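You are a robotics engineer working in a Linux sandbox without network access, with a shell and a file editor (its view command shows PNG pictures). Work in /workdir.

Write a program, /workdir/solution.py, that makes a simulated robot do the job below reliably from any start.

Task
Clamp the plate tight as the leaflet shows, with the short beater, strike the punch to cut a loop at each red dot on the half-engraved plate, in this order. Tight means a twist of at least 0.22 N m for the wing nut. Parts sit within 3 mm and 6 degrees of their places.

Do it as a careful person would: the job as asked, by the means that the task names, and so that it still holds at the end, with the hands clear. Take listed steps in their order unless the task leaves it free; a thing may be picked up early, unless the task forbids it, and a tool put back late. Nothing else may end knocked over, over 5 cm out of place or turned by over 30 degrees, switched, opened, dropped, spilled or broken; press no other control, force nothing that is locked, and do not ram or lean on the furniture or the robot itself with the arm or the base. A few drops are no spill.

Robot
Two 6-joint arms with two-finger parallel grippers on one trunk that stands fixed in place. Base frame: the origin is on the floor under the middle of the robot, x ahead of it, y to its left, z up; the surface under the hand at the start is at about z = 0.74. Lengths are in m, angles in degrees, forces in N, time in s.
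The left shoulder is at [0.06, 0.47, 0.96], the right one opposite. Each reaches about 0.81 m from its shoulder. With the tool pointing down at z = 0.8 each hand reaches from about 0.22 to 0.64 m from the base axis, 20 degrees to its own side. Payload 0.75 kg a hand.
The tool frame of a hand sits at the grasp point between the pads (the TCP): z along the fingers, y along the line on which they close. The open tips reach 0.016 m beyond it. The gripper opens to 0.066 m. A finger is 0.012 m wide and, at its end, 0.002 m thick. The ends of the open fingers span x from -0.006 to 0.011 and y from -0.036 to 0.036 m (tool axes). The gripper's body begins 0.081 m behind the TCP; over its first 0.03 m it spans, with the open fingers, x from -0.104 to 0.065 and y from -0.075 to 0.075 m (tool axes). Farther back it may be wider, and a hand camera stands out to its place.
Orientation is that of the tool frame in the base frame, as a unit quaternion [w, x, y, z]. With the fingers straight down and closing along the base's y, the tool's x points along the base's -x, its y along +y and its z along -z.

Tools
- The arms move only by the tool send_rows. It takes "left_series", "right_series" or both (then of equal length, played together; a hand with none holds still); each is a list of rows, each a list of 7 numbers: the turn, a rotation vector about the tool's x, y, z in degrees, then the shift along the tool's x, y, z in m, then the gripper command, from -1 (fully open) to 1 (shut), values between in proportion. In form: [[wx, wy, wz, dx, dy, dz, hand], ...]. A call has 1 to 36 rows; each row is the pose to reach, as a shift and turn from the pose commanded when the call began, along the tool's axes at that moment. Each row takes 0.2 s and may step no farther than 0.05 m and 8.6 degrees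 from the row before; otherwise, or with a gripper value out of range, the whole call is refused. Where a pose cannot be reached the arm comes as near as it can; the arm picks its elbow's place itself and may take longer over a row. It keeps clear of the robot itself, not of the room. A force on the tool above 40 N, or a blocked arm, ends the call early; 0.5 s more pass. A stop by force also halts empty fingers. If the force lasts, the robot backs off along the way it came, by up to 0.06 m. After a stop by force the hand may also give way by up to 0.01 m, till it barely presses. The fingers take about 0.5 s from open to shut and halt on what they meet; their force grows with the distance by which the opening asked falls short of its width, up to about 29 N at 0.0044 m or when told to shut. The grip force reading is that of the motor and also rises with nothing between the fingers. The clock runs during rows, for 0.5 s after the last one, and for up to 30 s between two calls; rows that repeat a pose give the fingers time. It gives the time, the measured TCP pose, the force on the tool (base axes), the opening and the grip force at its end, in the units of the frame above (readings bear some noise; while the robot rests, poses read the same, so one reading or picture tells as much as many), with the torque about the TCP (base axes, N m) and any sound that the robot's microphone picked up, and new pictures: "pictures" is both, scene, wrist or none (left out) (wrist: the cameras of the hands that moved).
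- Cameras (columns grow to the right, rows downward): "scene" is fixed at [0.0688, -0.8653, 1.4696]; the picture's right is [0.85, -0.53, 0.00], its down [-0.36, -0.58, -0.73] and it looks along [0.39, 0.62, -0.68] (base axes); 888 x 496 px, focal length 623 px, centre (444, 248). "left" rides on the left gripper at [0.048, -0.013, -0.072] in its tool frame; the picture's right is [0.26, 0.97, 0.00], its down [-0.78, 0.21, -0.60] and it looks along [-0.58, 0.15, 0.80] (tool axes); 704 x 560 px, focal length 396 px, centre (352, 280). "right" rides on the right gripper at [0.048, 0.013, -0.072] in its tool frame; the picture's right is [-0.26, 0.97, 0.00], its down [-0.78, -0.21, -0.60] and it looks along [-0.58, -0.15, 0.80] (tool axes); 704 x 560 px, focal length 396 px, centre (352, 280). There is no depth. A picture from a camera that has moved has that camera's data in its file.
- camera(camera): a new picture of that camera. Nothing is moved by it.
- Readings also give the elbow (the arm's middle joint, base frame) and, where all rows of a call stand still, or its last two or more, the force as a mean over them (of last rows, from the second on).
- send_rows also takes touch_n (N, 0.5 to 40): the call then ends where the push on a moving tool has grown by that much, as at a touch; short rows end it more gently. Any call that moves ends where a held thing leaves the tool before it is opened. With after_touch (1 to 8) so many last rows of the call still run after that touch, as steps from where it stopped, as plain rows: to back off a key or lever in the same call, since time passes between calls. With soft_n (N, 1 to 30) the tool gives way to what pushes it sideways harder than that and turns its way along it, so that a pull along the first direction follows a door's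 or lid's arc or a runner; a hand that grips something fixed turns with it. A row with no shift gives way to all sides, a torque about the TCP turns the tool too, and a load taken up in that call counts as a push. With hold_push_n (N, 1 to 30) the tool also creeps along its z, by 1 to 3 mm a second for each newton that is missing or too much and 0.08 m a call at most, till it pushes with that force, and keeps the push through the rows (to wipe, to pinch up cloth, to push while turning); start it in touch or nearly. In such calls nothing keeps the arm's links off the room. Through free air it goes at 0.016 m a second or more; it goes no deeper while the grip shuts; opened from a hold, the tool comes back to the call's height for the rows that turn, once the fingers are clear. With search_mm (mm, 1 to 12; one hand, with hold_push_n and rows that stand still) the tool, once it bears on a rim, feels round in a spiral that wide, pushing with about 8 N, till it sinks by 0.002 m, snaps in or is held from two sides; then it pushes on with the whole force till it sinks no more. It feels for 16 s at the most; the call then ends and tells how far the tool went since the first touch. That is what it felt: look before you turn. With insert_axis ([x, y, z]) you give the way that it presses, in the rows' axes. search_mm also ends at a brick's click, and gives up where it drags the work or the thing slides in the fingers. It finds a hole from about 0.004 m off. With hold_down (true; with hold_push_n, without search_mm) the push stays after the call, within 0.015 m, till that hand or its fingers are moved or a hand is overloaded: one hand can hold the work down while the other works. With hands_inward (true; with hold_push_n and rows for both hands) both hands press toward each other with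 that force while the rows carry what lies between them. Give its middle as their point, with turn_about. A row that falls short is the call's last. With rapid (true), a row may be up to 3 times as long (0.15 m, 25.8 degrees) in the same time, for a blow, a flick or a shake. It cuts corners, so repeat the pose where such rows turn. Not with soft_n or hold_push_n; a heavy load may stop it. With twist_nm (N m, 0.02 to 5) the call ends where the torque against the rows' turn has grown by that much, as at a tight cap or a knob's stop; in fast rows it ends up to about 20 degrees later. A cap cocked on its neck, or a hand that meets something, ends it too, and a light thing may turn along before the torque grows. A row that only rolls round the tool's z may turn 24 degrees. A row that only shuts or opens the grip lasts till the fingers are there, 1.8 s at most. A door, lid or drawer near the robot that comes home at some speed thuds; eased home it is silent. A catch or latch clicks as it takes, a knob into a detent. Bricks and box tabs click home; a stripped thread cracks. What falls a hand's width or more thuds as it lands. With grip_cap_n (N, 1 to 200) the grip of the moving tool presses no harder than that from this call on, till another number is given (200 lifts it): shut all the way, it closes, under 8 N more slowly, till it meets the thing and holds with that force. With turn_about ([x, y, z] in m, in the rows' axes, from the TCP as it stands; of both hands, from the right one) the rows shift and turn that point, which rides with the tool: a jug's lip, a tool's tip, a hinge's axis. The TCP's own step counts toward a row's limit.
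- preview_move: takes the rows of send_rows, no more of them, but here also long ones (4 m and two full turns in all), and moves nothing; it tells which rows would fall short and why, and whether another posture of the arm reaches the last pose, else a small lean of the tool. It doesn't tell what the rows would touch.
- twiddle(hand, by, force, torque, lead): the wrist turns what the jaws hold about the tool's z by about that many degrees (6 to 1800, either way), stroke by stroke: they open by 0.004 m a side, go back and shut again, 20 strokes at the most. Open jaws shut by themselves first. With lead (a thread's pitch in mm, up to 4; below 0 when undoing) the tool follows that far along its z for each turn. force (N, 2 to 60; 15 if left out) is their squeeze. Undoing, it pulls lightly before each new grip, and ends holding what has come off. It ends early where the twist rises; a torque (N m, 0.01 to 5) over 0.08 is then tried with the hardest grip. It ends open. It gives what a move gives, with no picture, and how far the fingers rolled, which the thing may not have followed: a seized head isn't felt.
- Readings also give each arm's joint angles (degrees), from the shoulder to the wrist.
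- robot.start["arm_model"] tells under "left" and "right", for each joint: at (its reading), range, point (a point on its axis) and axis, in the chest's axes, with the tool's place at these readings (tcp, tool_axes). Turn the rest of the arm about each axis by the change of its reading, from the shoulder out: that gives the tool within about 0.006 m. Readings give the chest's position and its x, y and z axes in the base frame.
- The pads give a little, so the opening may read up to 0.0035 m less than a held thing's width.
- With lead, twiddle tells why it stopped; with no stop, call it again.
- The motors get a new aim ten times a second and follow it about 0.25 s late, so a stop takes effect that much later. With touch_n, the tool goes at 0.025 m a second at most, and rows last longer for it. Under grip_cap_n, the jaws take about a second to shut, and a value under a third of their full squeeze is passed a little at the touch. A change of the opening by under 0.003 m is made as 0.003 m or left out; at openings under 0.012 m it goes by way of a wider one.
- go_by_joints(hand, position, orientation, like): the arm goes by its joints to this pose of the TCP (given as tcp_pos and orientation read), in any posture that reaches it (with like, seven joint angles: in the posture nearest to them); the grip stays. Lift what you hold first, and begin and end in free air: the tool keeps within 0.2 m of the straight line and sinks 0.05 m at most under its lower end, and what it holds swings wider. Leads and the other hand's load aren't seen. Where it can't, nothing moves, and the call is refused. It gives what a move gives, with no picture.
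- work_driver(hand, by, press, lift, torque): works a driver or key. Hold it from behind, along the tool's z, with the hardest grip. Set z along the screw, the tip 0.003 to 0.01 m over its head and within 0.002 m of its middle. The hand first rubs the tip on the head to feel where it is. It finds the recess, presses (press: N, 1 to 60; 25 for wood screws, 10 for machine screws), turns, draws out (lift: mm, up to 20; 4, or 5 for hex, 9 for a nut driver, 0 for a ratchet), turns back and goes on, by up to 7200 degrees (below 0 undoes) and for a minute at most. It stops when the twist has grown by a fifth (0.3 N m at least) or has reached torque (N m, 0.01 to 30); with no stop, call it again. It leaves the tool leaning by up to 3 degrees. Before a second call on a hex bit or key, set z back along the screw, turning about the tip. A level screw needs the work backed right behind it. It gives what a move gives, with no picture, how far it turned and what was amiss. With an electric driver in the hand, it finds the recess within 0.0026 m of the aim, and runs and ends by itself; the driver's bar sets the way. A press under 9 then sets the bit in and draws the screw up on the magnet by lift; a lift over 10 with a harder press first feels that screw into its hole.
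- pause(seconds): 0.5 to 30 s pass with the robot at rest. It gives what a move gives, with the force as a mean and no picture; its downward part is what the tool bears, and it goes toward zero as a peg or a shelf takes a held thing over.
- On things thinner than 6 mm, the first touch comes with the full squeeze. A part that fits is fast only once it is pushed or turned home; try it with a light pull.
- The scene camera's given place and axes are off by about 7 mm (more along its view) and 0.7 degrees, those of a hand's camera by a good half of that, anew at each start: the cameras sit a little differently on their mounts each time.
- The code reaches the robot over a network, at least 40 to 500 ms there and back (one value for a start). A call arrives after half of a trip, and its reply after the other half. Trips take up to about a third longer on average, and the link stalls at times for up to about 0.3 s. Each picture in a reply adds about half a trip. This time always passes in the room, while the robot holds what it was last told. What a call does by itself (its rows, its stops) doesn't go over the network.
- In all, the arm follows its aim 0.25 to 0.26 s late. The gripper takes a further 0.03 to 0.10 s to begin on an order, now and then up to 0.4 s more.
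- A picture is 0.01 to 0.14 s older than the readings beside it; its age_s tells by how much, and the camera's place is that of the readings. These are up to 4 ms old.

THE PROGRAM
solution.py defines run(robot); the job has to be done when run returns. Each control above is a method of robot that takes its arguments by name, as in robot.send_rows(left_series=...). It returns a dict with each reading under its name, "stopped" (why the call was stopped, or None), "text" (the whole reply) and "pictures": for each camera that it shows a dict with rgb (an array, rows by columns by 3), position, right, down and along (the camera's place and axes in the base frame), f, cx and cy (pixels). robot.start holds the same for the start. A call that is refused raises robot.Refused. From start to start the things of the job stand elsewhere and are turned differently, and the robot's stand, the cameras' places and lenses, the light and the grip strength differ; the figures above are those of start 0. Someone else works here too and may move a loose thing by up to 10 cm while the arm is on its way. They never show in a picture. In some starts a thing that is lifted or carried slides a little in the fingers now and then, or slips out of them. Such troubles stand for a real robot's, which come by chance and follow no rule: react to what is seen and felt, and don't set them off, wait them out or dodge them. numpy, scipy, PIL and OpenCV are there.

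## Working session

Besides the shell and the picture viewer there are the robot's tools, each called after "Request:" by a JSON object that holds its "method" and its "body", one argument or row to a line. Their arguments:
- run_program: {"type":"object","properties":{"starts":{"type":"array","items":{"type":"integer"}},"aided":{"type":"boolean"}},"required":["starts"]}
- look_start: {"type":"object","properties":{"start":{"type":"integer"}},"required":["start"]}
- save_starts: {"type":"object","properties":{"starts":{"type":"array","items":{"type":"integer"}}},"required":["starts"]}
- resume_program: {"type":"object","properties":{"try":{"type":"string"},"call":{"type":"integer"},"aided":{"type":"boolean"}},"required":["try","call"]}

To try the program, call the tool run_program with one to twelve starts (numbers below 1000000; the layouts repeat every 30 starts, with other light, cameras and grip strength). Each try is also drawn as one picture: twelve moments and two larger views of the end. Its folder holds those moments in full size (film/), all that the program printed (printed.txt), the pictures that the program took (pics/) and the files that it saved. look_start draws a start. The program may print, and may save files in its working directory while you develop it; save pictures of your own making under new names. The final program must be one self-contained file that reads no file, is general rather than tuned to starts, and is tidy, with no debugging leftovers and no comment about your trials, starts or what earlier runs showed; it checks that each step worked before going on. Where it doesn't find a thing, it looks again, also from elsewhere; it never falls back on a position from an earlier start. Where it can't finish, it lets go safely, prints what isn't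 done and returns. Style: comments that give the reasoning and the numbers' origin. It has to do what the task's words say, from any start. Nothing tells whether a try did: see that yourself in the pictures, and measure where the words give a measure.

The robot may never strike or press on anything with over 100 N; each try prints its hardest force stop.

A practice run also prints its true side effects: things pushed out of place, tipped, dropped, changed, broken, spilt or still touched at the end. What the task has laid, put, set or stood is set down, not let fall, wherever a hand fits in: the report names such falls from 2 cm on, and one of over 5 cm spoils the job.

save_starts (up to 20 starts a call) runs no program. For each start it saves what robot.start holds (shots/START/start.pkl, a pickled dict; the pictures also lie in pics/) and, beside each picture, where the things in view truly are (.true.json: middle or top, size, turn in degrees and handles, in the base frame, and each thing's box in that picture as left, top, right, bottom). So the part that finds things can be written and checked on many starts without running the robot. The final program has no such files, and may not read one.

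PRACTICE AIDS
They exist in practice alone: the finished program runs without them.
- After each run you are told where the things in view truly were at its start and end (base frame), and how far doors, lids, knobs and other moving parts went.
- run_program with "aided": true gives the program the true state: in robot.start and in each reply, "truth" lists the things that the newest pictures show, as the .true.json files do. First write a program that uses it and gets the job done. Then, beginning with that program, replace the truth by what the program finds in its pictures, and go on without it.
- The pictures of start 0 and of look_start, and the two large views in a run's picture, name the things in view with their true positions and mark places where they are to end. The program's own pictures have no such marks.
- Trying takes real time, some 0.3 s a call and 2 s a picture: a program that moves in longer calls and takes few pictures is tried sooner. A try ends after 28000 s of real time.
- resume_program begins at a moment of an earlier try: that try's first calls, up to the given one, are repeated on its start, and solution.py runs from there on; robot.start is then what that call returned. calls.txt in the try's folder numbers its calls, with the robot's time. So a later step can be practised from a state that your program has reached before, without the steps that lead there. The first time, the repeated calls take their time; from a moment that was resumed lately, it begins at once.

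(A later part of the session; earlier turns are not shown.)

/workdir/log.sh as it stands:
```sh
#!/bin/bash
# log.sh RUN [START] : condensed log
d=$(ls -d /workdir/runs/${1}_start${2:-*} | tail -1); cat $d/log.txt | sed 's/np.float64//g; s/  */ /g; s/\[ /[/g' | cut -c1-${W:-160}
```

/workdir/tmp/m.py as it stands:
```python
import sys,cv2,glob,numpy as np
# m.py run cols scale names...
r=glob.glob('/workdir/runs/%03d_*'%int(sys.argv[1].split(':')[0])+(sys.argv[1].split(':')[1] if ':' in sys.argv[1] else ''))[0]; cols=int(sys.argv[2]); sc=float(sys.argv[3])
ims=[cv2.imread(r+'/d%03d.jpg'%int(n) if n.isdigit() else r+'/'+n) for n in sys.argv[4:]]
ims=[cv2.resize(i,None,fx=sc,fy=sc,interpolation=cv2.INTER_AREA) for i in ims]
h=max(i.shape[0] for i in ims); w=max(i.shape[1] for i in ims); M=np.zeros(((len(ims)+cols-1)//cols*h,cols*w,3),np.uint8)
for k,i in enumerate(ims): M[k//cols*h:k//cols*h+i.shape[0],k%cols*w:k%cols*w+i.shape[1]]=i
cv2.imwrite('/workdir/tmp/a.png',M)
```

Request:
{"method": "run_program", "body": {
  "starts": [188,190,191,192,194,195,197,199,203,204,206,207],
  "aided": true
}}

```text
start 188: the program ran to its end; ended at 3611 s after 2054 calls; force stops 0; side effects: none; picture: runs/085_start188/film.png
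truly, at the start (base frame, m): round anvil middle [0.535, 0.467, 0.749], turned 71.0 degrees; leather ring middle [0.573, 0.285, 0.749], turned -88.0 degrees; half-engraved plate middle [0.365, 0.321, 0.754], turned 20.0 degrees; heel post middle [0.439, -0.237, 0.76], turned -141.0 degrees; clamp strap middle [0.512, -0.205, 0.746], turned 96.0 degrees; heel post middle [0.556, -0.137, 0.76], turned 20.0 degrees; clamp strap middle [0.651, -0.105, 0.746], turned 11.0 degrees; heel post middle [0.405, -0.302, 0.76], turned -26.0 degrees; clamp strap middle [0.596, -0.268, 0.746], turned -91.0 degrees; wing nut middle [0.334, -0.197, 0.747], turned 66.0 degrees; wing nut middle [0.343, -0.086, 0.747], turned -81.0 degrees; wing nut middle [0.659, -0.258, 0.747], turned -87.0 degrees; short beater middle [0.533, -0.459, 0.762], turned -138.0 degrees
truly, at the end (base frame, m): leather ring middle [0.504, 0.041, 0.779], turned -112.0 degrees; half-engraved plate middle [0.505, 0.039, 0.796], turned -89.0 degrees; heel post middle [0.64, 0.04, 0.79], turned 82.0 degrees; clamp strap middle [0.45, 0.134, 0.816], turned 122.0 degrees; heel post middle [0.437, -0.076, 0.79], turned 29.0 degrees; clamp strap middle [0.612, 0.04, 0.816], turned -177.0 degrees; heel post middle [0.437, 0.157, 0.79], turned -72.0 degrees; clamp strap middle [0.45, -0.054, 0.816], turned -122.0 degrees; wing nut middle [0.613, 0.04, 0.835], turned 58.0 degrees; wing nut middle [0.451, 0.134, 0.835], turned 29.0 degrees; wing nut middle [0.451, -0.053, 0.835], turned 69.0 degrees; short beater middle [0.541, -0.455, 0.762], turned -138.0 degrees
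trouble: stopped in row 3 (right hand): the held thing left the tool; the commanded pose is now the measured one
trouble: stopped in row 3 (right hand): the held thing left the tool; the commanded pose is now the measured one
trouble: stopped in row 7 (right hand): the arm was blocked; the commanded pose is now the measured one
done

start 190: the program ran to its end; ended at 791 s after 352 calls; force stops 1, the hardest at 40 N; side effects: chase strap is still touched; picture: runs/085_start190/film.png
truly, at the start (base frame, m): round anvil middle [0.37, 0.462, 0.749], turned -168.0 degrees; leather ring middle [0.596, 0.206, 0.749], turned 87.0 degrees; half-engraved plate middle [0.347, 0.27, 0.754], turned -88.0 degrees; heel post middle [0.328, -0.184, 0.76], turned -39.0 degrees; clamp strap middle [0.35, -0.402, 0.746], turned -140.0 degrees; heel post middle [0.394, -0.22, 0.76], turned 40.0 degrees; clamp strap middle [0.619, -0.188, 0.746], turned 7.0 degrees; heel post middle [0.632, -0.069, 0.76], turned 101.0 degrees; clamp strap middle [0.457, -0.317, 0.746], turned 13.0 degrees; wing nut middle [0.461, -0.219, 0.747], turned 2.0 degrees; wing nut middle [0.61, -0.311, 0.747], turned -36.0 degrees; wing nut middle [0.317, -0.134, 0.747], turned 3.0 degrees; short beater middle [0.551, -0.425, 0.762], turned 160.0 degrees
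truly, at the end (base frame, m): half-engraved plate middle [0.454, -0.009, 0.796], turned -89.0 degrees; heel post middle [0.388, 0.107, 0.79], turned -77.0 degrees; clamp strap middle [0.324, -0.473, 1.044], turned -180.0 degrees; heel post middle [0.59, -0.009, 0.79], turned -61.0 degrees; clamp strap middle [0.562, -0.011, 0.816], turned 3.0 degrees; clamp strap middle [0.457, -0.317, 0.746], turned 13.0 degrees; wing nut middle [0.461, -0.219, 0.747], turned 2.0 degrees; wing nut middle [0.61, -0.311, 0.747], turned -36.0 degrees; short beater middle [0.551, -0.425, 0.762], turned 160.0 degrees; teal punch middle [0.604, 0.409, 0.806], turned -111.0 degrees; punch stand middle [0.606, 0.411, 0.761], turned -111.0 degrees
trouble: stopped in row 1 (right hand): the force on the tool passed its limit at 40 N (the readings are from after the stop); the commanded pose is now the measured one
giving up: a strap was not found
not done: put the clamp together; tighten the wing nuts; cut the loops and put the tools back

start 191: the program ran to its end; ended at 1325 s after 621 calls; force stops 7, the hardest at 40 N; side effects: chase strap is still touched; picture: runs/085_start191/film.png
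truly, at the start (base frame, m): round anvil middle [0.522, 0.371, 0.749], turned -162.0 degrees; leather ring middle [0.566, 0.201, 0.749], turned -88.0 degrees; half-engraved plate middle [0.376, 0.269, 0.754], turned 89.0 degrees; heel post middle [0.501, -0.404, 0.76], turned -74.0 degrees; clamp strap middle [0.515, -0.294, 0.746], turned 52.0 degrees; heel post middle [0.659, -0.277, 0.76], turned 15.0 degrees; clamp strap middle [0.337, -0.241, 0.746], turned -117.0 degrees; heel post middle [0.666, -0.221, 0.76], turned -144.0 degrees; clamp strap middle [0.638, -0.407, 0.746], turned 51.0 degrees; wing nut middle [0.404, -0.278, 0.747], turned -65.0 degrees; wing nut middle [0.314, -0.115, 0.747], turned -84.0 degrees; wing nut middle [0.358, -0.368, 0.747], turned -7.0 degrees; short beater middle [0.504, -0.548, 0.762], turned -17.0 degrees; teal punch middle [0.609, 0.328, 0.806], turned -98.0 degrees
truly, at the end (base frame, m): leather ring middle [0.505, -0.062, 0.779], turned -67.0 degrees; half-engraved plate middle [0.505, -0.062, 0.796], turned -92.0 degrees; heel post middle [0.64, -0.06, 0.79], turned -2.0 degrees; clamp strap middle [0.613, -0.06, 0.816], turned 2.0 degrees; heel post middle [0.438, 0.057, 0.79], turned 24.0 degrees; clamp strap middle [0.346, -0.464, 1.043], turned -179.0 degrees; heel post middle [0.437, -0.177, 0.79], turned -62.0 degrees; clamp strap middle [0.638, -0.407, 0.746], turned 51.0 degrees; wing nut middle [0.404, -0.278, 0.747], turned -65.0 degrees; wing nut middle [0.314, -0.115, 0.747], turned -84.0 degrees; wing nut middle [0.358, -0.368, 0.747], turned -7.0 degrees; short beater middle [0.504, -0.548, 0.762], turned -17.0 degrees; teal punch middle [0.609, 0.328, 0.806], turned -98.0 degrees; punch stand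 middle [0.61, 0.331, 0.761], turned -98.0 degrees
trouble: the anvil does not go into its place
trouble: stopped in row 1 (right hand): the force on the tool passed its limit at 40 N (the readings are from after the stop); the commanded pose is now the measured one
trouble: stopped in row 2 (right hand): the force on the tool passed its limit at 40 N (the readings are from after the stop); the commanded pose is now the measured one
trouble: stopped in row 6 (right hand): the force on the tool passed its limit at 40 N (the readings are from after the stop); the commanded pose is now the measured one
trouble: stopped in row 1 (right hand): the force on the tool passed its limit at 40 N (the readings are from after the stop); the commanded pose is now the measured one
giving up: a strap was not found
not done: put the clamp together; tighten the wing nuts; cut the loops and put the tools back

start 192: the program ran to its end; ended at 2240 s after 1163 calls; force stops 0; side effects: none; picture: runs/085_start192/film.png
truly, at the start (base frame, m): round anvil middle [0.47, 0.368, 0.749], turned 10.0 degrees; leather ring middle [0.612, 0.106, 0.749], turned -103.0 degrees; half-engraved plate middle [0.36, 0.136, 0.754], turned -86.0 degrees; heel post middle [0.369, -0.285, 0.76], turned -18.0 degrees; clamp strap middle [0.666, -0.216, 0.746], turned 158.0 degrees; heel post middle [0.558, -0.328, 0.76], turned -113.0 degrees; clamp strap middle [0.501, -0.401, 0.746], turned -18.0 degrees; heel post middle [0.347, -0.405, 0.76], turned 143.0 degrees; clamp strap middle [0.582, -0.472, 0.746], turned -139.0 degrees; wing nut middle [0.617, -0.297, 0.747], turned 44.0 degrees; wing nut middle [0.685, -0.498, 0.747], turned -36.0 degrees; wing nut middle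 [0.271, -0.371, 0.747], turned -76.0 degrees; short beater middle [0.383, -0.593, 0.762], turned 154.0 degrees
truly, at the end (base frame, m): half-engraved plate middle [0.453, -0.109, 0.796], turned -89.0 degrees; heel post middle [0.59, -0.11, 0.79], turned -140.0 degrees; clamp strap middle [0.401, -0.204, 0.816], turned -118.0 degrees; heel post middle [0.388, 0.007, 0.79], turned -15.0 degrees; clamp strap middle [0.401, -0.016, 0.816], turned -56.0 degrees; heel post middle [0.387, -0.226, 0.79], turned -34.0 degrees; clamp strap middle [0.563, -0.11, 0.816], turned -177.0 degrees; wing nut middle [0.401, -0.203, 0.835], turned 122.0 degrees; wing nut middle [0.563, -0.11, 0.835], turned 107.0 degrees; wing nut middle [0.401, -0.017, 0.835], turned 45.0 degrees; short beater middle [0.398, -0.602, 0.762], turned 153.0 degrees; teal punch middle [0.624, 0.306, 0.805], turned -59.0 degrees; punch stand middle [0.619, 0.31, 0.761], turned -82.0 degrees
done

start 194: the program crashed; ended at 411 s after 203 calls; force stops 0; side effects: none; picture: runs/085_start194/film.png
truly, at the start (base frame, m): round anvil middle [0.419, 0.518, 0.749], turned -77.0 degrees; leather ring middle [0.632, 0.228, 0.749], turned 171.0 degrees; half-engraved plate middle [0.417, 0.32, 0.754], turned 80.0 degrees; heel post middle [0.341, -0.02, 0.76], turned 130.0 degrees; clamp strap middle [0.471, -0.215, 0.746], turned -2.0 degrees; heel post middle [0.468, -0.487, 0.76], turned -66.0 degrees; clamp strap middle [0.431, -0.294, 0.746], turned 88.0 degrees; heel post middle [0.633, -0.235, 0.76], turned -89.0 degrees; clamp strap middle [0.749, -0.333, 0.746], turned 124.0 degrees; wing nut middle [0.36, -0.272, 0.747], turned -90.0 degrees; wing nut middle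 [0.544, -0.276, 0.747], turned -61.0 degrees; wing nut middle [0.565, -0.345, 0.747], turned -157.0 degrees; short beater middle [0.5, -0.425, 0.762], turned 0.0 degrees
truly, at the end (base frame, m): round anvil middle [0.419, 0.518, 0.749], turned -77.0 degrees; leather ring middle [0.632, 0.228, 0.749], turned 171.0 degrees; half-engraved plate middle [0.417, 0.32, 0.754], turned 80.0 degrees; heel post middle [0.341, -0.02, 0.76], turned 130.0 degrees; clamp strap middle [0.471, -0.215, 0.746], turned -2.0 degrees; heel post middle [0.468, -0.487, 0.76], turned -66.0 degrees; clamp strap middle [0.431, -0.294, 0.746], turned 88.0 degrees; heel post middle [0.633, -0.235, 0.76], turned -89.0 degrees; clamp strap middle [0.749, -0.333, 0.746], turned 124.0 degrees; wing nut middle [0.36, -0.272, 0.747], turned -90.0 degrees; wing nut middle [0.544, -0.276, 0.747], turned -61.0 degrees; wing nut middle [0.565, -0.345, 0.747], turned -157.0 degrees; short beater middle [0.5, -0.425, 0.762], turned 0.0 degrees
giving up: a stand was not found
Traceback (most recent call last):
  File "solution.py", line 3246, in run
    try: _run(Counting(robot))
         ~~~~^^^^^^^^^^^^^^^^^
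  File "solution.py", line 3112, in run
    let_go(shop)
    ~~~~~~^^^^^^
  File "solution.py", line 3238, in let_go
    L=shop.arms['left']; L.open_to(MAX_OPENING); dbg('end',*shop.peek(L,apply(shop.named('plate')[0].pose,DOTS)[1],.2))
                                                                              ~~~~~~~~~~~~~~~~~~~^^^
IndexError: list index out of range

start 195: the program ran to its end; ended at 2915 s after 1591 calls; force stops 1, the hardest at 40 N; side effects: none; picture: runs/085_start195/film.png
truly, at the start (base frame, m): round anvil middle [0.524, 0.486, 0.749], turned -100.0 degrees; leather ring middle [0.639, 0.305, 0.749], turned -8.0 degrees; half-engraved plate middle [0.373, 0.343, 0.754], turned -76.0 degrees; heel post middle [0.481, -0.311, 0.76], turned 163.0 degrees; clamp strap middle [0.641, -0.11, 0.746], turned -159.0 degrees; heel post middle [0.56, -0.302, 0.76], turned -51.0 degrees; clamp strap middle [0.407, -0.142, 0.746], turned 155.0 degrees; heel post middle [0.623, -0.288, 0.76], turned -157.0 degrees; clamp strap middle [0.744, -0.266, 0.746], turned 174.0 degrees; wing nut middle [0.338, -0.333, 0.747], turned 12.0 degrees; wing nut middle [0.321, -0.101, 0.747], turned -44.0 degrees; wing nut middle [0.655, -0.203, 0.747], turned -60.0 degrees; short beater middle [0.512, -0.473, 0.762], turned 36.0 degrees
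truly, at the end (base frame, m): leather ring middle [0.505, 0.039, 0.779], turned -25.0 degrees; half-engraved plate middle [0.507, 0.037, 0.796], turned -88.0 degrees; heel post middle [0.64, 0.039, 0.79], turned -30.0 degrees; clamp strap middle [0.45, -0.054, 0.816], turned -121.0 degrees; heel post middle [0.438, 0.157, 0.79], turned 49.0 degrees; clamp strap middle [0.614, 0.039, 0.816], turned -177.0 degrees; heel post middle [0.438, -0.076, 0.79], turned -124.0 degrees; clamp strap middle [0.452, 0.133, 0.816], turned -60.0 degrees; wing nut middle [0.613, 0.04, 0.835], turned 69.0 degrees; wing nut middle [0.451, 0.134, 0.835], turned 35.0 degrees; wing nut middle [0.451, -0.054, 0.835], turned 10.0 degrees; short beater middle [0.511, -0.478, 0.762], turned 37.0 degrees
trouble: stopped in row 1 (right hand): the force on the tool passed its limit at 40 N (the readings are from after the stop); the commanded pose is now the measured one
done

start 197: the program ran to its end; ended at 1949 s after 1140 calls; force stops 0; side effects: none; picture: runs/085_start197/film.png
truly, at the start (base frame, m): round anvil middle [0.463, 0.384, 0.749], turned 162.0 degrees; leather ring middle [0.543, 0.187, 0.749], turned -88.0 degrees; half-engraved plate middle [0.353, 0.203, 0.754], turned 101.0 degrees; heel post middle [0.632, -0.184, 0.76], turned 152.0 degrees; clamp strap middle [0.271, -0.228, 0.746], turned -135.0 degrees; heel post middle [0.455, -0.314, 0.76], turned -22.0 degrees; clamp strap middle [0.528, -0.443, 0.746], turned -149.0 degrees; heel post middle [0.357, -0.415, 0.76], turned 138.0 degrees; clamp strap middle [0.484, -0.366, 0.746], turned 17.0 degrees; wing nut middle [0.57, -0.291, 0.747], turned 2.0 degrees; wing nut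 middle [0.316, -0.34, 0.747], turned 2.0 degrees; wing nut middle [0.352, -0.267, 0.747], turned 125.0 degrees; short beater middle [0.448, -0.558, 0.762], turned 160.0 degrees
truly, at the end (base frame, m): leather ring middle [0.455, -0.111, 0.779], turned -55.0 degrees; half-engraved plate middle [0.455, -0.112, 0.796], turned -91.0 degrees; heel post middle [0.388, -0.227, 0.79], turned -144.0 degrees; clamp strap middle [0.401, -0.203, 0.816], turned -117.0 degrees; heel post middle [0.59, -0.11, 0.79], turned -135.0 degrees; clamp strap middle [0.562, -0.111, 0.816], turned -177.0 degrees; heel post middle [0.388, 0.007, 0.79], turned 129.0 degrees; clamp strap middle [0.4, -0.016, 0.816], turned -60.0 degrees; wing nut middle [0.563, -0.11, 0.835], turned 116.0 degrees; wing nut middle [0.401, -0.016, 0.835], turned -8.0 degrees; wing nut middle [0.401, -0.203, 0.835], turned 131.0 degrees; short beater middle [0.455, -0.561, 0.762], turned 160.0 degrees
trouble: the strap is not where it was
done

start 199: the program ran to its end; ended at 2634 s after 1430 calls; force stops 0; side effects: none; picture: runs/085_start199/film.png
truly, at the start (base frame, m): leather ring middle [0.601, 0.198, 0.749], turned -87.0 degrees; half-engraved plate middle [0.402, 0.264, 0.754], turned 87.0 degrees; heel post middle [0.325, -0.223, 0.76], turned 94.0 degrees; clamp strap middle [0.457, -0.264, 0.746], turned -24.0 degrees; heel post middle [0.562, -0.288, 0.76], turned -138.0 degrees; clamp strap middle [0.378, -0.262, 0.746], turned 93.0 degrees; heel post middle [0.528, -0.349, 0.76], turned 96.0 degrees; clamp strap middle [0.33, -0.36, 0.746], turned -80.0 degrees; wing nut middle [0.636, -0.33, 0.747], turned -98.0 degrees; wing nut middle [0.456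, -0.405, 0.747], turned -55.0 degrees; wing nut middle [0.62, -0.22, 0.747], turned -40.0 degrees; short beater middle [0.434, -0.531, 0.762], turned 31.0 degrees; teal punch middle [0.599, 0.343, 0.806], turned -113.0 degrees
truly, at the end (base frame, m): half-engraved plate middle [0.506, -0.059, 0.796], turned -89.0 degrees; heel post middle [0.438, 0.057, 0.79], turned 140.0 degrees; clamp strap middle [0.45, 0.034, 0.816], turned -60.0 degrees; heel post middle [0.437, -0.177, 0.79], turned 50.0 degrees; clamp strap middle [0.613, -0.061, 0.816], turned -1.0 degrees; heel post middle [0.64, -0.06, 0.79], turned 148.0 degrees; clamp strap middle [0.451, -0.153, 0.816], turned 63.0 degrees; wing nut middle [0.451, 0.034, 0.835], turned 15.0 degrees; wing nut middle [0.451, -0.153, 0.835], turned 138.0 degrees; wing nut middle [0.613, -0.06, 0.835], turned -13.0 degrees; short beater middle [0.434, -0.532, 0.762], turned 31.0 degrees; teal punch middle [0.597, 0.343, 0.806], turned -105.0 degrees; punch stand middle [0.6, 0.344, 0.761], turned -113.0 degrees
trouble: the anvil is not where it was
done

start 203: the program ran to its end; ended at 2684 s after 1505 calls; force stops 0; side effects: none; picture: runs/085_start203/film.png
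truly, at the start (base frame, m): round anvil middle [0.383, 0.42, 0.749], turned -1.0 degrees; leather ring middle [0.576, 0.287, 0.749], turned -87.0 degrees; half-engraved plate middle [0.378, 0.272, 0.754], turned -172.0 degrees; heel post middle [0.472, -0.21, 0.76], turned 13.0 degrees; clamp strap middle [0.544, -0.166, 0.746], turned -90.0 degrees; heel post middle [0.621, -0.263, 0.76], turned 17.0 degrees; clamp strap middle [0.625, -0.17, 0.746], turned 83.0 degrees; heel post middle [0.336, -0.132, 0.76], turned 79.0 degrees; clamp strap middle [0.412, -0.257, 0.746], turned -40.0 degrees; wing nut middle [0.41, -0.152, 0.747], turned -86.0 degrees; wing nut middle [0.683, -0.151, 0.747], turned 76.0 degrees; wing nut middle [0.52, -0.307, 0.747], turned -133.0 degrees; short beater middle [0.65, -0.437, 0.762], turned 175.0 degrees
truly, at the end (base frame, m): leather ring middle [0.505, 0.039, 0.779], turned -115.0 degrees; half-engraved plate middle [0.506, 0.038, 0.796], turned -89.0 degrees; heel post middle [0.438, 0.156, 0.79], turned 32.0 degrees; clamp strap middle [0.45, 0.134, 0.816], turned 121.0 degrees; heel post middle [0.438, -0.077, 0.79], turned 39.0 degrees; clamp strap middle [0.451, -0.053, 0.816], turned 61.0 degrees; heel post middle [0.64, 0.04, 0.79], turned 97.0 degrees; clamp strap middle [0.612, 0.039, 0.816], turned -3.0 degrees; wing nut middle [0.451, 0.134, 0.835], turned 24.0 degrees; wing nut middle [0.451, -0.053, 0.835], turned 60.0 degrees; wing nut middle [0.613, 0.04, 0.835], turned -17.0 degrees; short beater middle [0.662, -0.437, 0.762], turned 175.0 degrees; teal punch middle [0.526, 0.435, 0.805], turned -116.0 degrees; punch stand middle [0.526, 0.441, 0.761], turned -118.0 degrees
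trouble: the anvil is not where it was
trouble: the nut is not in the hand
done

start 204: the program ran to its end; ended at 2966 s after 1555 calls; force stops 0; side effects: none; picture: runs/085_start204/film.png
truly, at the start (base frame, m): round anvil middle [0.444, 0.498, 0.749], turned 166.0 degrees; leather ring middle [0.608, 0.298, 0.749], turned 88.0 degrees; half-engraved plate middle [0.401, 0.306, 0.754], turned -86.0 degrees; heel post middle [0.63, -0.24, 0.76], turned 43.0 degrees; clamp strap middle [0.525, -0.321, 0.746], turned -131.0 degrees; heel post middle [0.616, -0.181, 0.76], turned -90.0 degrees; clamp strap middle [0.375, -0.129, 0.746], turned 111.0 degrees; heel post middle [0.492, -0.12, 0.76], turned -177.0 degrees; clamp strap middle [0.54, -0.217, 0.746], turned -175.0 degrees; wing nut middle [0.688, -0.365, 0.747], turned 100.0 degrees; wing nut middle [0.372, -0.195, 0.747], turned 180.0 degrees; wing nut middle [0.649, -0.116, 0.747], turned 126.0 degrees; short beater middle [0.525, -0.476, 0.762], turned 150.0 degrees
truly, at the end (base frame, m): half-engraved plate middle [0.504, 0.04, 0.796], turned -91.0 degrees; heel post middle [0.64, 0.04, 0.79], turned -177.0 degrees; clamp strap middle [0.614, 0.039, 0.816], turned 0.0 degrees; heel post middle [0.437, -0.076, 0.79], turned -35.0 degrees; clamp strap middle [0.451, 0.134, 0.816], turned 124.0 degrees; heel post middle [0.437, 0.157, 0.79], turned -98.0 degrees; clamp strap middle [0.452, -0.053, 0.816], turned -119.0 degrees; wing nut middle [0.451, 0.133, 0.835], turned 65.0 degrees; wing nut middle [0.613, 0.04, 0.835], turned 50.0 degrees; wing nut middle [0.451, -0.054, 0.835], turned 26.0 degrees; short beater middle [0.533, -0.481, 0.762], turned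 149.0 degrees; teal punch middle [0.569, 0.459, 0.805], turned -29.0 degrees; punch stand middle [0.565, 0.453, 0.761], turned -52.0 degrees
trouble: stopped in row 7 (right hand): the arm was blocked; the commanded pose is now the measured one
trouble: stopped in row 9 (right hand): the arm was blocked; the commanded pose is now the measured one
trouble: stopped in row 7 (right hand): the arm was blocked; the commanded pose is now the measured one
done

start 206: the program ran to its end; ended at 2933 s after 1540 calls; force stops 0; side effects: none; picture: runs/085_start206/film.png
truly, at the start (base frame, m): round anvil middle [0.422, 0.453, 0.749], turned 86.0 degrees; leather ring middle [0.606, 0.258, 0.749], turned -86.0 degrees; half-engraved plate middle [0.402, 0.26, 0.754], turned 11.0 degrees; heel post middle [0.419, -0.132, 0.76], turned 154.0 degrees; clamp strap middle [0.498, -0.184, 0.746], turned -134.0 degrees; heel post middle [0.651, -0.228, 0.76], turned 49.0 degrees; clamp strap middle [0.508, -0.342, 0.746], turned 137.0 degrees; heel post middle [0.644, -0.085, 0.76], turned -64.0 degrees; clamp strap middle [0.68, -0.286, 0.746], turned -172.0 degrees; wing nut middle [0.365, -0.139, 0.747], turned 74.0 degrees; wing nut middle [0.755, -0.262, 0.747], turned 65.0 degrees; wing nut middle [0.32, -0.03, 0.747], turned -70.0 degrees; short beater middle [0.563, -0.441, 0.762], turned 12.0 degrees
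truly, at the end (base frame, m): half-engraved plate middle [0.504, 0.041, 0.796], turned -90.0 degrees; heel post middle [0.64, 0.04, 0.79], turned -179.0 degrees; clamp strap middle [0.451, -0.054, 0.816], turned -118.0 degrees; heel post middle [0.437, 0.157, 0.79], turned -24.0 degrees; clamp strap middle [0.614, 0.039, 0.816], turned -178.0 degrees; heel post middle [0.438, -0.077, 0.79], turned -12.0 degrees; clamp strap middle [0.451, 0.133, 0.816], turned -59.0 degrees; wing nut middle [0.451, 0.134, 0.836], turned -40.0 degrees; wing nut middle [0.451, -0.054, 0.835], turned -132.0 degrees; wing nut middle [0.613, 0.04, 0.839], turned -164.0 degrees; short beater middle [0.563, -0.441, 0.762], turned 12.0 degrees; teal punch middle [0.687, 0.407, 0.806], turned -125.0 degrees
trouble: stopped in row 4 (right hand): the held thing left the tool; the commanded pose is now the measured one
trouble: the fingers do not get round the nut
trouble: the fingers do not get round the nut
trouble: the fingers do not get round the nut
trouble: the fingers do not get round the nut
giving up: a nut does not get tight
not done: tighten the wing nuts; cut the loops and put the tools back

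start 207: the program ran to its end; ended at 1248 s after 544 calls; force stops 1, the hardest at 40 N; side effects: chase nut is still touched; picture: runs/085_start207/film.png
truly, at the start (base frame, m): round anvil middle [0.486, 0.472, 0.749], turned -54.0 degrees; leather ring middle [0.56, 0.295, 0.749], turned -112.0 degrees; half-engraved plate middle [0.344, 0.333, 0.754], turned -86.0 degrees; heel post middle [0.328, -0.194, 0.76], turned 73.0 degrees; clamp strap middle [0.514, -0.322, 0.746], turned 23.0 degrees; heel post middle [0.645, -0.014, 0.76], turned -7.0 degrees; clamp strap middle [0.434, -0.213, 0.746], turned 35.0 degrees; heel post middle [0.383, -0.141, 0.76], turned 109.0 degrees; clamp strap middle [0.581, -0.254, 0.746], turned -83.0 degrees; wing nut middle [0.51, -0.243, 0.747], turned 1.0 degrees; wing nut middle [0.335, -0.383, 0.747], turned -42.0 degrees; wing nut middle [0.607, -0.097, 0.747], turned -39.0 degrees; short beater middle [0.526, -0.426, 0.762], turned 3.0 degrees
truly, at the end (base frame, m): leather ring middle [0.455, 0.04, 0.779], turned -138.0 degrees; half-engraved plate middle [0.454, 0.039, 0.796], turned -89.0 degrees; heel post middle [0.387, -0.077, 0.79], turned 90.0 degrees; clamp strap middle [0.401, 0.134, 0.816], turned 123.0 degrees; heel post middle [0.388, 0.157, 0.79], turned 70.0 degrees; clamp strap middle [0.4, -0.054, 0.816], turned -117.0 degrees; wing nut middle [0.332, -0.464, 1.045], turned -88.0 degrees; wing nut middle [0.401, 0.134, 0.842], turned 125.0 degrees; short beater middle [0.526, -0.426, 0.762], turned 3.0 degrees; teal punch middle [0.595, 0.449, 0.806], turned -57.0 degrees; punch stand middle [0.594, 0.451, 0.761], turned -57.0 degrees
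trouble: the plate has turned in the fingers
trouble: the nut is not where it was
trouble: stopped in row 1 (right hand): the force on the tool passed its limit at 40 N (the readings are from after the stop); the commanded pose is now the measured one
giving up: a nut was not found
not done: put the clamp together; tighten the wing nuts; cut the loops and put the tools back
```

```bash
cd /workdir; for s in 190 207 191; do echo "== $s"; W=190 ./log.sh 085 $s | grep -B7 -A7 "TROUBLE stopped" | head -$([ $s = 191 ] && echo 70 || echo 18); done
```

```text
== 190
[275 580s] plan strap right False 2.361 5.485 72 30 30
[277 598s] take strap m0.99/167 [1.3 -0.2 0.2] #37
[280 603s] line_up 1 0.699 0.9862
[281 604s] descend 0 0.05738 0.04054 1.357 8.738
[282 606s] at [0.5 -1.04 -0.73] [0.97 0.08 -0.45] 1.9276738
[283 607s] TEXT stops so far: 1, the hardest at 40 N
[283 607s] TEXT stopped in row 1 (right hand): the force on the tool passed its limit at 40 N (the readings are from after the stop); the commanded pose is now the measured one
[283 607s] TROUBLE stopped in row 1 (right hand): the force on the tool passed its limit at 40 N (the readings are from after the stop); the commanded pose is now the measured one
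[286 611s] anchor [0. 0. 0.03 -0.1 -0. -0.01]
[291 624s] find strap 0 []
[293 633s] find strap 1 []
[295 641s] find strap 2 []
[297 648s] find strap 3 []
[323 708s] find strap 4 [(0.32)] [637.14 -2.84 749.01] [-0. 1. 0.]
[325 722s] find strap 5 [(0.38)] [636.07 -9.29 740.1 ] [-0. -0. 1.]
== 207
[458 971s] plan nut right True 3.891 3.891 19 30 80
[461 986s] take nut m0.85/126 [-0.1 -0.5 0.1] #67
[463 990s] line_up 0 0.2696 0.4772
[465 992s] descend 1 0.5 0.1841 3.129 8.09
[466 994s] at [0.28 0.15 -0.25] [0.09 1.11 -1.52] 2.100408
[467 995s] TEXT stops so far: 1, the hardest at 40 N
[467 995s] TEXT stopped in row 1 (right hand): the force on the tool passed its limit at 40 N (the readings are from after the stop); the commanded pose is now the measured one
[467 995s] TROUBLE stopped in row 1 (right hand): the force on the tool passed its limit at 40 N (the readings are from after the stop); the commanded pose is now the measured one
[470 998s] anchor [-0.01 0.01 -0.01 0.12 0.01 -0.17]
[475 1011s] find nut 0 [(0.32)] [420.54 -400.55 751.12] [0. 0.94 -0.34]
[479 1025s] find nut 1 []
[481 1038s] find nut 2 [(0.31)] [353.42 -252.37 749.69] [-0. 0.99 -0.16]
[485 1053s] find nut 3 [(0.35)] [387.45 -20.21 803.18] [0. 0.94 -0.34]
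[513 1131s] find nut 4 [(0.35)] [702.56 -502.85 740.09] [0. 0. 1.]
[515 1162s] find nut 5 [(0.38)] [739.61 -526.64 740.1 ] [0. -0. 1.]
== 191
[342 724s] align post m0.83/104 m0.97/65 [-0.42 -0.16 1.39] [18.78 -0.07 27.09] #41
[343 725s] descend 0 -0.1822 0.008283 5.466 5.82
[344 726s] press 6.575 6.7 [-1.9 -6.1 2.4] [-0.52 -0.67]
[345 728s] press -0.5603 4.575 [2.7 7.4 5.7] [0.84 -0.06]
[345 728s] seat -0.5603 [2.7 7.4 5.7]
[349 733s] TEXT stops so far: 1, the hardest at 40 N
[349 733s] TEXT stopped in row 1 (right hand): the force on the tool passed its limit at 40 N (the readings are from after the stop); the commanded pose is now the measured one
[349 733s] TROUBLE stopped in row 1 (right hand): the force on the tool passed its limit at 40 N (the readings are from after the stop); the commanded pose is now the measured one
[352 736s] anchor [-0. 0.08 -0.06 -0.3 -0.15 0.3 ]
[356 750s] inspect post m0.96/45 m0.89/102 [1.57 1.32 1.69 1.37 1.5 0.01] #42
[358 754s] inspect post m0.93/44 m0.99/94 [0.67 0.51 0.41 0.89 1.13 0.01] #43
[358 754s] met post [-0.37 -0.38 0.1 ] 0.4412 -120
[358 754s] STATE p4 at call 358
[358 754s] plan post right True 0.8177 0.8177 0 29 30
[361 773s] take post m0.78/112 [-1.7 0. -0.5] #44
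--
[448 930s] align strap m0.99/100 m0.94/51 [1.27 3.56 1.2 ] [-6.98 -0.26 25.52] #55
[450 932s] ADRIFT right 0.01 [0. -3.86 2.31 0.21 -1.44 -0.87] [42. 63. 23. 28. 84. -82.]
[451 933s] anchor [-0.02 -0.63 -2.14 -0.21 1.51 0.74]
[452 935s] ADRIFT right 0.008 [0.01 1.52 1.62 -0.2 -0.09 -0.31] [42. 64. 24. 28. 85. -81.]
[453 936s] anchor [-0. 0.01 0.89 0.01 -0.45 -0.09]
[454 938s] line_up 2 0.5022 0.3716
[454 938s] align strap m0.99/101 m0.32/73 [1.27 3.56 1.2 ] [-6.9 -0.23 25.4 ] #56
[456 940s] TROUBLE stopped in row 2 (right hand): the force on the tool passed its limit at 40 N (the readings are from after the stop); the commanded pose is now the measured one
[459 944s] TEXT stopped (right hand): the force on the tool passed its limit at 40 N (the readings are from after the stop); the commanded pose is now the measured one
[461 947s] anchor [0.02 -0.35 -0.34 -0.2 0.18 0.12]
[463 953s] held strap m0.96/100 #57
[465 956s] line_up 1 1.439 0.6641
[466 958s] descend 0 0.1826 0.1358 1.242 7.069
[467 959s] down -0.6372
[474 974s] find strap 0 [(1.0)] [325.71 -242.24 739.88] [0. -0. 1.]
--
[494 1023s] anchor [0.02 0.63 -0.42 -0.04 0.34 0.28]
[497 1027s] line_up 4 0.8266 0.5052
[497 1027s] align strap m0.98/99 m0.96/53 [1.07 3.21 0.98] [-7.65 -0.01 25.44] #60
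[499 1031s] ADRIFT right 0.01 [0.01 -4.26 0.79 0.29 -0.4 -0.19] [42. 63. 21. 29. 86. -80.]
[499 1031s] line_up 0 0.5329 0.508
[499 1031s] align strap m1.00/98 m0.09/33 [1.07 3.21 0.98] [-7.76 -0.08 25.66] #61
[501 1034s] anchor [-0.02 -0.09 -0.48 -0.18 0.15 0.2 ]
[502 1035s] TROUBLE stopped in row 6 (right hand): the force on the tool passed its limit at 40 N (the readings are from after the stop); the commanded pose is now the measured one
[505 1039s] anchor [-0.01 -0. 0.01 -0. 0.01 -0. ]
[507 1042s] anchor [0.01 -0.26 0.77 -0.11 -0.42 -0.1 ]
[509 1048s] held strap m0.98/97 #62
[511 1051s] line_up 1 0.4943 0.7899
[512 1052s] descend 0 -0.2118 -0.3465 1.47 11.6
[513 1054s] down -0.08331
[520 1069s] find strap 0 [(1.0)] [326.13 -240.44 739.28] [-0. -0. 1.]
[520 1069s] plan strap right True 4.901 4.901 56 29 30
[522 1086s] take strap m0.99/147 [1.3 3.1 0.9] #63
[525 1092s] line_up 1 1.324 0.8237
[526 1093s] descend 0 -0.1238 -0.3093 1.808 8.282
[527 1094s] at [-0.18 0.7 -0.14] [-0.12 1.21 -1.09] 1.5727282
[528 1095s] TROUBLE stopped in row 1 (right hand): the force on the tool passed its limit at 40 N (the readings are from after the stop); the commanded pose is now the measured one
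[531 1099s] anchor [-0.07 -0.03 -0.04 -0.94 0.01 0.96]
[536 1111s] find strap 0 []
[538 1120s] find strap 1 []
[540 1129s] find strap 2 []
[542 1136s] find strap 3 []
[568 1196s] find strap 4 []
[594 1259s] find strap 5 []
```

```bash
cd /workdir; ls runs/085_start190 | grep -v "^d[0-9]" | head -30; sed -n 278,286p runs/085_start190/calls.txt | cut -c1-400; for f in runs/0[5-8]*/log.txt; do grep -B2 "passed its limit" $f | grep -A2 "\] at " | grep "\] at " | sed "s|^|$f |" ; done | cut -c1-140
```

```text
calls.txt
film
film.png
log.txt
pics
printed.txt
solution.py
state_cal.pkl
state_fetched.pkl
state_last.pkl
state_p0.pkl
state_p1.pkl
state_p2.pkl
state_p3.pkl
state_p4.pkl
state_p5.pkl
state_p6.pkl
278 600.0 s send_rows
279 601.7 s send_rows
280 603.1 s send_rows
281 604.2 s send_rows
282 606.1 s send_rows
283 607.0 s send_rows
284 608.3 s send_rows
285 609.7 s send_rows
286 610.6 s go_by_joints
runs/062_start101/log.txt [74 164s] at 10 66 26 [ 10.   64.7  28.2  39.2  65.9 -70.7] [-21.1  -3.3   2.7] [ 700.55 -239.38  873.89] [0.352, 
runs/085_start190/log.txt [282 606s] at [ 0.5  -1.04 -0.73] [ 0.97  0.08 -0.45] 1.9276738
runs/085_start191/log.txt [527 1094s] at [-0.18  0.7  -0.14] [-0.12  1.21 -1.09] 1.5727282
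runs/085_start195/log.txt [552 1153s] at [ 0.02 -0.26 -0.61] [ 2.64  0.36 -0.09] 0.55652857
runs/085_start207/log.txt [466 994s] at [ 0.28  0.15 -0.25] [ 0.09  1.11 -1.52] 2.100408
```

```bash
cd /workdir; W=170 ./log.sh 085 191 | sed -n '1,200p' | grep -v "line_up\|descend\|find \|width" | cut -c1-150 | head -90
```

```text
[47 105s] STATE cal at call 47
[47 105s] STATE fetched at call 47
[47 105s] plan anvil left False 0.0563 3.379 20 0 0
[49 142s] take anvil m0.84/195 [-0.6 -0.4 1.2] #1
[52 147s] at [-0.3 -0.21 0.06] [-0.31 -1.04 0.11] 7.0810914
[54 151s] lifted anvil 9.182 7.899 [2.71 0.91] [2. -0.6 -7. ]
[57 164s] held anvil m0.85/173 #2
[60 168s] down 0.4599
[63 173s] plan anvil right True 0.7554 0.7554 0 20 20
[66 191s] take anvil m0.86/205 [0.6 0.7 1.1] #3
[69 196s] at [0.09 -0.17 0.16] [0.98 -0.45 -0.67] 6.7427754
[71 200s] lifted anvil 11.31 9.627 [3.69 0.76] [-0.3 -1.3 -7. ]
[75 209s] align anvil m0.96/185 m0.98/161 [-0.25 0.11 -0.22] [5.07 0.01 20.09] #4
[78 213s] align anvil m0.86/173 m0.97/99 [-0.57 -0.31 -0.11] [5.17 0.04 19.93] #5
[80 216s] press 3.092 2.5 [0.2 -1.1 4.6] [-0.08 0.48]
[81 218s] press 3.108 2.5 [-4.8 -5. 3.2] [0.49 0.36]
[82 221s] press 3.12 2.5 [-5. -6. 2.3] [0.43 0.35]
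[83 224s] press 3.114 2.5 [-2.8 -3.1 6.4] [0.72 0.49]
[84 227s] press 3.25 2.5 [-4.9 -5.5 3.1] [0.56 0.18]
[89 235s] align anvil m0.95/185 m0.98/163 [-0.42 -0.31 0.18] [5.07 0.01 20.09] #6
[92 239s] align anvil m0.91/185 m0.94/157 [-0.54 -0.05 -0.21] [5.11 0.03 20.04] #7
[96 244s] align anvil m0.90/185 m0.88/139 [-0.5 0. -0.44] [5.17 0.03 19.95] #8
[99 247s] press 4.422 2.5 [-1.8 -0.9 3.4] [-0.55 -0.5 ]
[101 251s] press 3.813 2.5 [2.6 0.7 5.7] [0.55 -0.2 ]
[102 254s] press 3.813 2.5 [-0.4 -1.7 3.6] [0.4 0.06]
[103 257s] press 3.703 2.5 [-1.3 -2.1 7.2] [0.74 -0.2 ]
[104 260s] press 3.705 2.5 [-1. -2.2 7. ] [0.71 -0.08]
[105 263s] press 3.735 2.5 [-0.4 -1.7 7.9] [0.81 -0.09]
[112 272s] align anvil m0.95/185 m0.99/164 [0.09 -0.36 0.36] [5.08 0.01 20.09] #9
[116 278s] align anvil m0.92/185 m0.95/157 [-0.25 -0.02 0.11] [5.11 0.04 20.04] #10
[117 279s] align anvil m0.90/185 m0.93/157 [-0.05 -0.16 0.12] [5.14 0.04 20. ] #11
[120 283s] press 4.077 2.5 [-2.7 -3.1 3.1] [-1.34 0.63]
[122 287s] press 2.658 2.5 [-4. -5.1 5.9] [-1.02 -0.45]
[123 290s] press 2.768 2.5 [-6.1 -5.1 6.2] [-0.99 -0.36]
[124 293s] press 2.715 2.5 [-5.1 -5. 7.9] [-1.04 -0.61]
[125 296s] press 2.668 2.5 [-2. -3. 8.5] [-0.92 -0.39]
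[126 299s] press 2.551 2.5 [-0.1 -0.8 12.3] [-0.77 -0.39]
[130 305s] align anvil m0.95/184 m0.96/163 [-0.07 -0.24 0.33] [5.12 0.01 20.07] #12
[132 307s] align anvil m0.90/184 m0.87/150 [-0.29 -0.03 -0.1 ] [5.19 0.04 19.97] #13
[135 311s] press 4.553 2.5 [-4.2 -4.1 2.5] [0.46 -0.25]
[137 315s] press 4.241 2.5 [3.8 3.1 4.2] [0.34 0.49]
[139 319s] press 3.717 2.5 [-2. -2.2 0.1] [0.69 0.62]
[141 323s] press 3.076 2.5 [-0.6 -1.7 0. ] [0.79 0.47]
[142 326s] press 2.982 2.5 [1.5 -0.1 4.1] [0.75 0.52]
[143 329s] press 2.866 2.5 [4.7 2.4 5.9] [1.1 0.49]
[144 332s] press 2.962 2.5 [1.4 0.1 3.1] [0.96 0.35]
[145 335s] press 2.983 2.5 [0.8 -1.4 1.8] [1.01 0.31]
[151 343s] align anvil m0.96/183 m0.98/163 [-0.41 -0.41 -0.13] [4.99 0.01 20.16] #14
[154 347s] align anvil m0.92/183 m0.96/160 [-0.12 0.02 -0.15] [5.02 0.04 20.11] #15
[157 351s] press 6.159 2.5 [-3. -3.1 4.2] [0.17 0.25]
[159 355s] press 5.941 2.5 [-0.4 -1.3 4.4] [2.27 0.27]
[161 359s] press 5.687 2.5 [0. -1. 4.2] [2.76 0.98]
[162 362s] press 5.514 2.5 [3.4 1.3 7.5] [2.44 1.23]
[163 364s] press 5.752 2.5 [2.4 0.4 4.6] [4. 1.46]
[164 367s] press 5.897 2.5 [-0.6 -1.9 4.2] [2.95 0.88]
[166 371s] press 5.594 2.5 [1.8 0.2 4.8] [2.34 1.63]
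[168 375s] press 5.221 2.5 [1.3 1. 5.5] [1.92 1.59]
[175 387s] align anvil m0.95/182 m0.99/162 [-0.12 -0.3 0.23] [3.92 -0.01 20.3 ] #16
[176 388s] align anvil m0.90/182 m0.93/140 [-0.49 -0.04 -0.18] [3.98 0.02 20.23] #17
[179 392s] press 5.41 2.5 [-2. -1.7 1.8] [1.11 0.62]
[181 396s] press 3.206 2.5 [3.4 1.6 0.3] [2.3 1.75]
[183 400s] press 2.892 2.5 [5.8 4.1 6.4] [2.42 1.96]
[185 404s] press 2.615 2.5 [5.3 2.1 6.4] [2.31 1.63]
[186 407s] press 2.577 2.5 [5.3 3.3 7.9] [2.39 1.66]
[187 410s] press 2.716 2.5 [6. 4. 7.3] [2.4 1.66]
[188 413s] press 2.653 2.5 [0.1 -1.6 2.8] [2.78 1.81]
[189 416s] press 2.702 2.5 [-0.2 -2.6 4.8] [2.72 1.38]
[190 418s] TROUBLE the anvil does not go into its place
[195 427s] held anvil m0.79/182 #18
[198 431s] down -0.2102
[206 452s] plan anvil right True 0.7318 0.7318 0 20 20
[209 468s] take anvil m0.88/205 [-0.1 1.1 3.1] #19
[214 475s] at [0.19 -0.04 -0.44] [-0.86 -0.28 -0.42] 6.9104433
[216 479s] lifted anvil 11.3 9.608 [3.41 1.03] [0.9 2.2 -7.3]
[220 489s] align anvil m0.94/185 m0.98/163 [-0.39 0.08 -0.3 ] [6.48 -0.02 22.07] #20
[225 495s] align anvil m0.85/186 m0.92/154 [-0.52 0.25 -0.15] [6.53 0.02 21.99] #21
[229 500s] press 1.652 2.5 [-4.5 -4.9 0.7] [-0.81 -0.81]
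[230 502s] press 1.088 2.8 [-1.1 0.3 6.4] [0.62 0.39]
[230 502s] seat 1.088 [-1.1 0.3 6.4]
[234 507s] inspect anvil m0.91/129 m0.98/175 [0.26 0.23 0.36 0.54 0.47 0.01] #22
[234 507s] met anvil [0.9 0.47 0.17] 0.4804 45
[234 507s] STATE p0 at call 234
[234 507s] plan ring left True 1.692 1.692 0 30 30
[237 521s] take ring m0.99/243 [0.2 -0.4 -0.6] #23
[241 529s] at [-0.2 -0.29 0.09] [1.07 -0.97 -0.08] 5.3198934
[243 532s] lifted ring 8.721 8.223 [2.81 -0.18] [8. -3.8 -4.5]
[247 540s] align ring m0.92/76 m0.98/61 [-0.09 -0.91 -0.14] [9.89 62.9 21.05] #24
[248 541s] align ring m0.88/57 m1.00/23 [-0.25 -0.71 0.27] [9.92 62.89 20.47] #25
[250 544s] press 0.9753 2.2 [2.9 -5.8 3.3] [-1.34 1.56]
[250 544s] seat 0.9753 [2.9 -5.8 3.3]
```

```bash
cd /workdir; W=170 ./log.sh 085 191 | awk '/STATE p6/{f=1} f' | head -48 | cut -c1-150; ls runs/085_start191/film; python3 tmp/m.py 85:191 3 0.6 54 55 56 59 60 61
```

```text
[421 877s] STATE p6 at call 421
[421 877s] plan strap right True 4.685 4.685 49 30 30
[423 891s] take strap m0.99/144 [1.5 4.1 0.4] #53
[425 896s] line_up 1 0.8472 0.2937
[427 898s] descend 1 0.1556 -0.07723 3.124 6.635
[428 899s] at [0.2 -0.14 -0.49] [2.42 1.25 -0.59] 1.2283921
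[429 901s] width 0.0173
[430 903s] lifted strap 4.71 4.547 [1.94 0.01] [6.6 1.5 -5.7]
[436 915s] line_up 3 0.8622 0.6229
[436 915s] align strap m0.99/99 m0.07/85 [0. 0. 0.] [-6.7 -0.36 25.89] #54
[438 918s] ADRIFT right 0.01 [0.1 -3.86 1.31 -0.08 -0.16 -0.39] [42. 63. 22. 30. 86. -81.]
[439 919s] anchor [-0.03 -0.02 -0.99 -0.19 0.91 0.5 ]
[440 920s] ADRIFT right 0.008 [0.03 0.96 0.99 -0.22 0.07 0.16] [42. 64. 23. 28. 86. -81.]
[441 921s] anchor [-0.01 -0.85 -0.12 -0.11 0.12 0.19]
[442 922s] ADRIFT right 0.008 [-0. 0.91 0.92 -0.1 -0.06 -0.06] [42. 64. 24. 28. 85. -81.]
[443 923s] anchor [0.02 -0.98 -0.59 -0.07 0.62 0.32]
[444 925s] ADRIFT right 0.008 [-0.01 -1.17 -2.41 -0.27 1.78 0.84] [42. 63. 22. 28. 86. -80.]
[445 926s] anchor [-0.03 -0.46 -0.34 -0.21 0.56 0.53]
[446 927s] ADRIFT right 0.008 [0.03 0.91 1.79 -0.15 -0.57 -0.04] [42. 64. 23. 28. 85. -81.]
[447 928s] anchor [-0.02 -0.63 0.09 -0.1 0.33 0.17]
[448 930s] line_up 5 0.4362 0.7212
[448 930s] align strap m0.99/100 m0.94/51 [1.27 3.56 1.2 ] [-6.98 -0.26 25.52] #55
[450 932s] ADRIFT right 0.01 [0. -3.86 2.31 0.21 -1.44 -0.87] [42. 63. 23. 28. 84. -82.]
[451 933s] anchor [-0.02 -0.63 -2.14 -0.21 1.51 0.74]
[452 935s] ADRIFT right 0.008 [0.01 1.52 1.62 -0.2 -0.09 -0.31] [42. 64. 24. 28. 85. -81.]
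[453 936s] anchor [-0. 0.01 0.89 0.01 -0.45 -0.09]
[454 938s] line_up 2 0.5022 0.3716
[454 938s] align strap m0.99/101 m0.32/73 [1.27 3.56 1.2 ] [-6.9 -0.23 25.4 ] #56
[456 940s] TROUBLE stopped in row 2 (right hand): the force on the tool passed its limit at 40 N (the readings are from after the stop); the commanded
[459 944s] TEXT stopped (right hand): the force on the tool passed its limit at 40 N (the readings are from after the stop); the commanded pose is now
[461 947s] anchor [0.02 -0.35 -0.34 -0.2 0.18 0.12]
[463 953s] held strap m0.96/100 #57
[465 956s] line_up 1 1.439 0.6641
[466 958s] descend 0 0.1826 0.1358 1.242 7.069
[467 959s] down -0.6372
[474 974s] find strap 0 [(1.0)] [325.71 -242.24 739.88] [0. -0. 1.]
[474 974s] plan strap right True 4.82 4.82 54 30 30
[476 992s] take strap m0.97/147 [1.6 3.3 0.2] #58
[478 996s] line_up 1 1.321 0.3713
[479 997s] descend 0 0.1428 0.1291 2.515 7.52
[480 999s] at [0.17 0.53 -0.81] [1.47 0.97 -0.86] 1.4389157
[481 1000s] width 0.0173
[482 1003s] lifted strap 4.727 4.564 [1.77 -0.13] [4.2 1.4 -5.9]
[489 1017s] line_up 4 0.7798 0.383
[489 1017s] align strap m0.99/98 m0.05/79 [0. 0. 0.] [-7.49 0.16 25.68] #59
[491 1019s] ADRIFT right 0.01 [0.05 -4.48 1.78 -0.09 -0.32 -0.02] [42. 63. 22. 30. 87. -82.]
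[492 1020s] anchor [-0.02 -0.34 -0.28 -0.08 0.28 0.12]
[493 1022s] ADRIFT right 0.008 [-0.01 -0.72 -1.19 -0.24 1.22 0.41] [42. 62. 21. 29. 87. -80.]
00_0s.png
01_42s.png
02_83s.png
03_159s.png
04_231s.png
05_319s.png
06_442s.png
07_620s.png
08_859s.png
09_1008s.png
10_1188s.png
11_1325s.png
```

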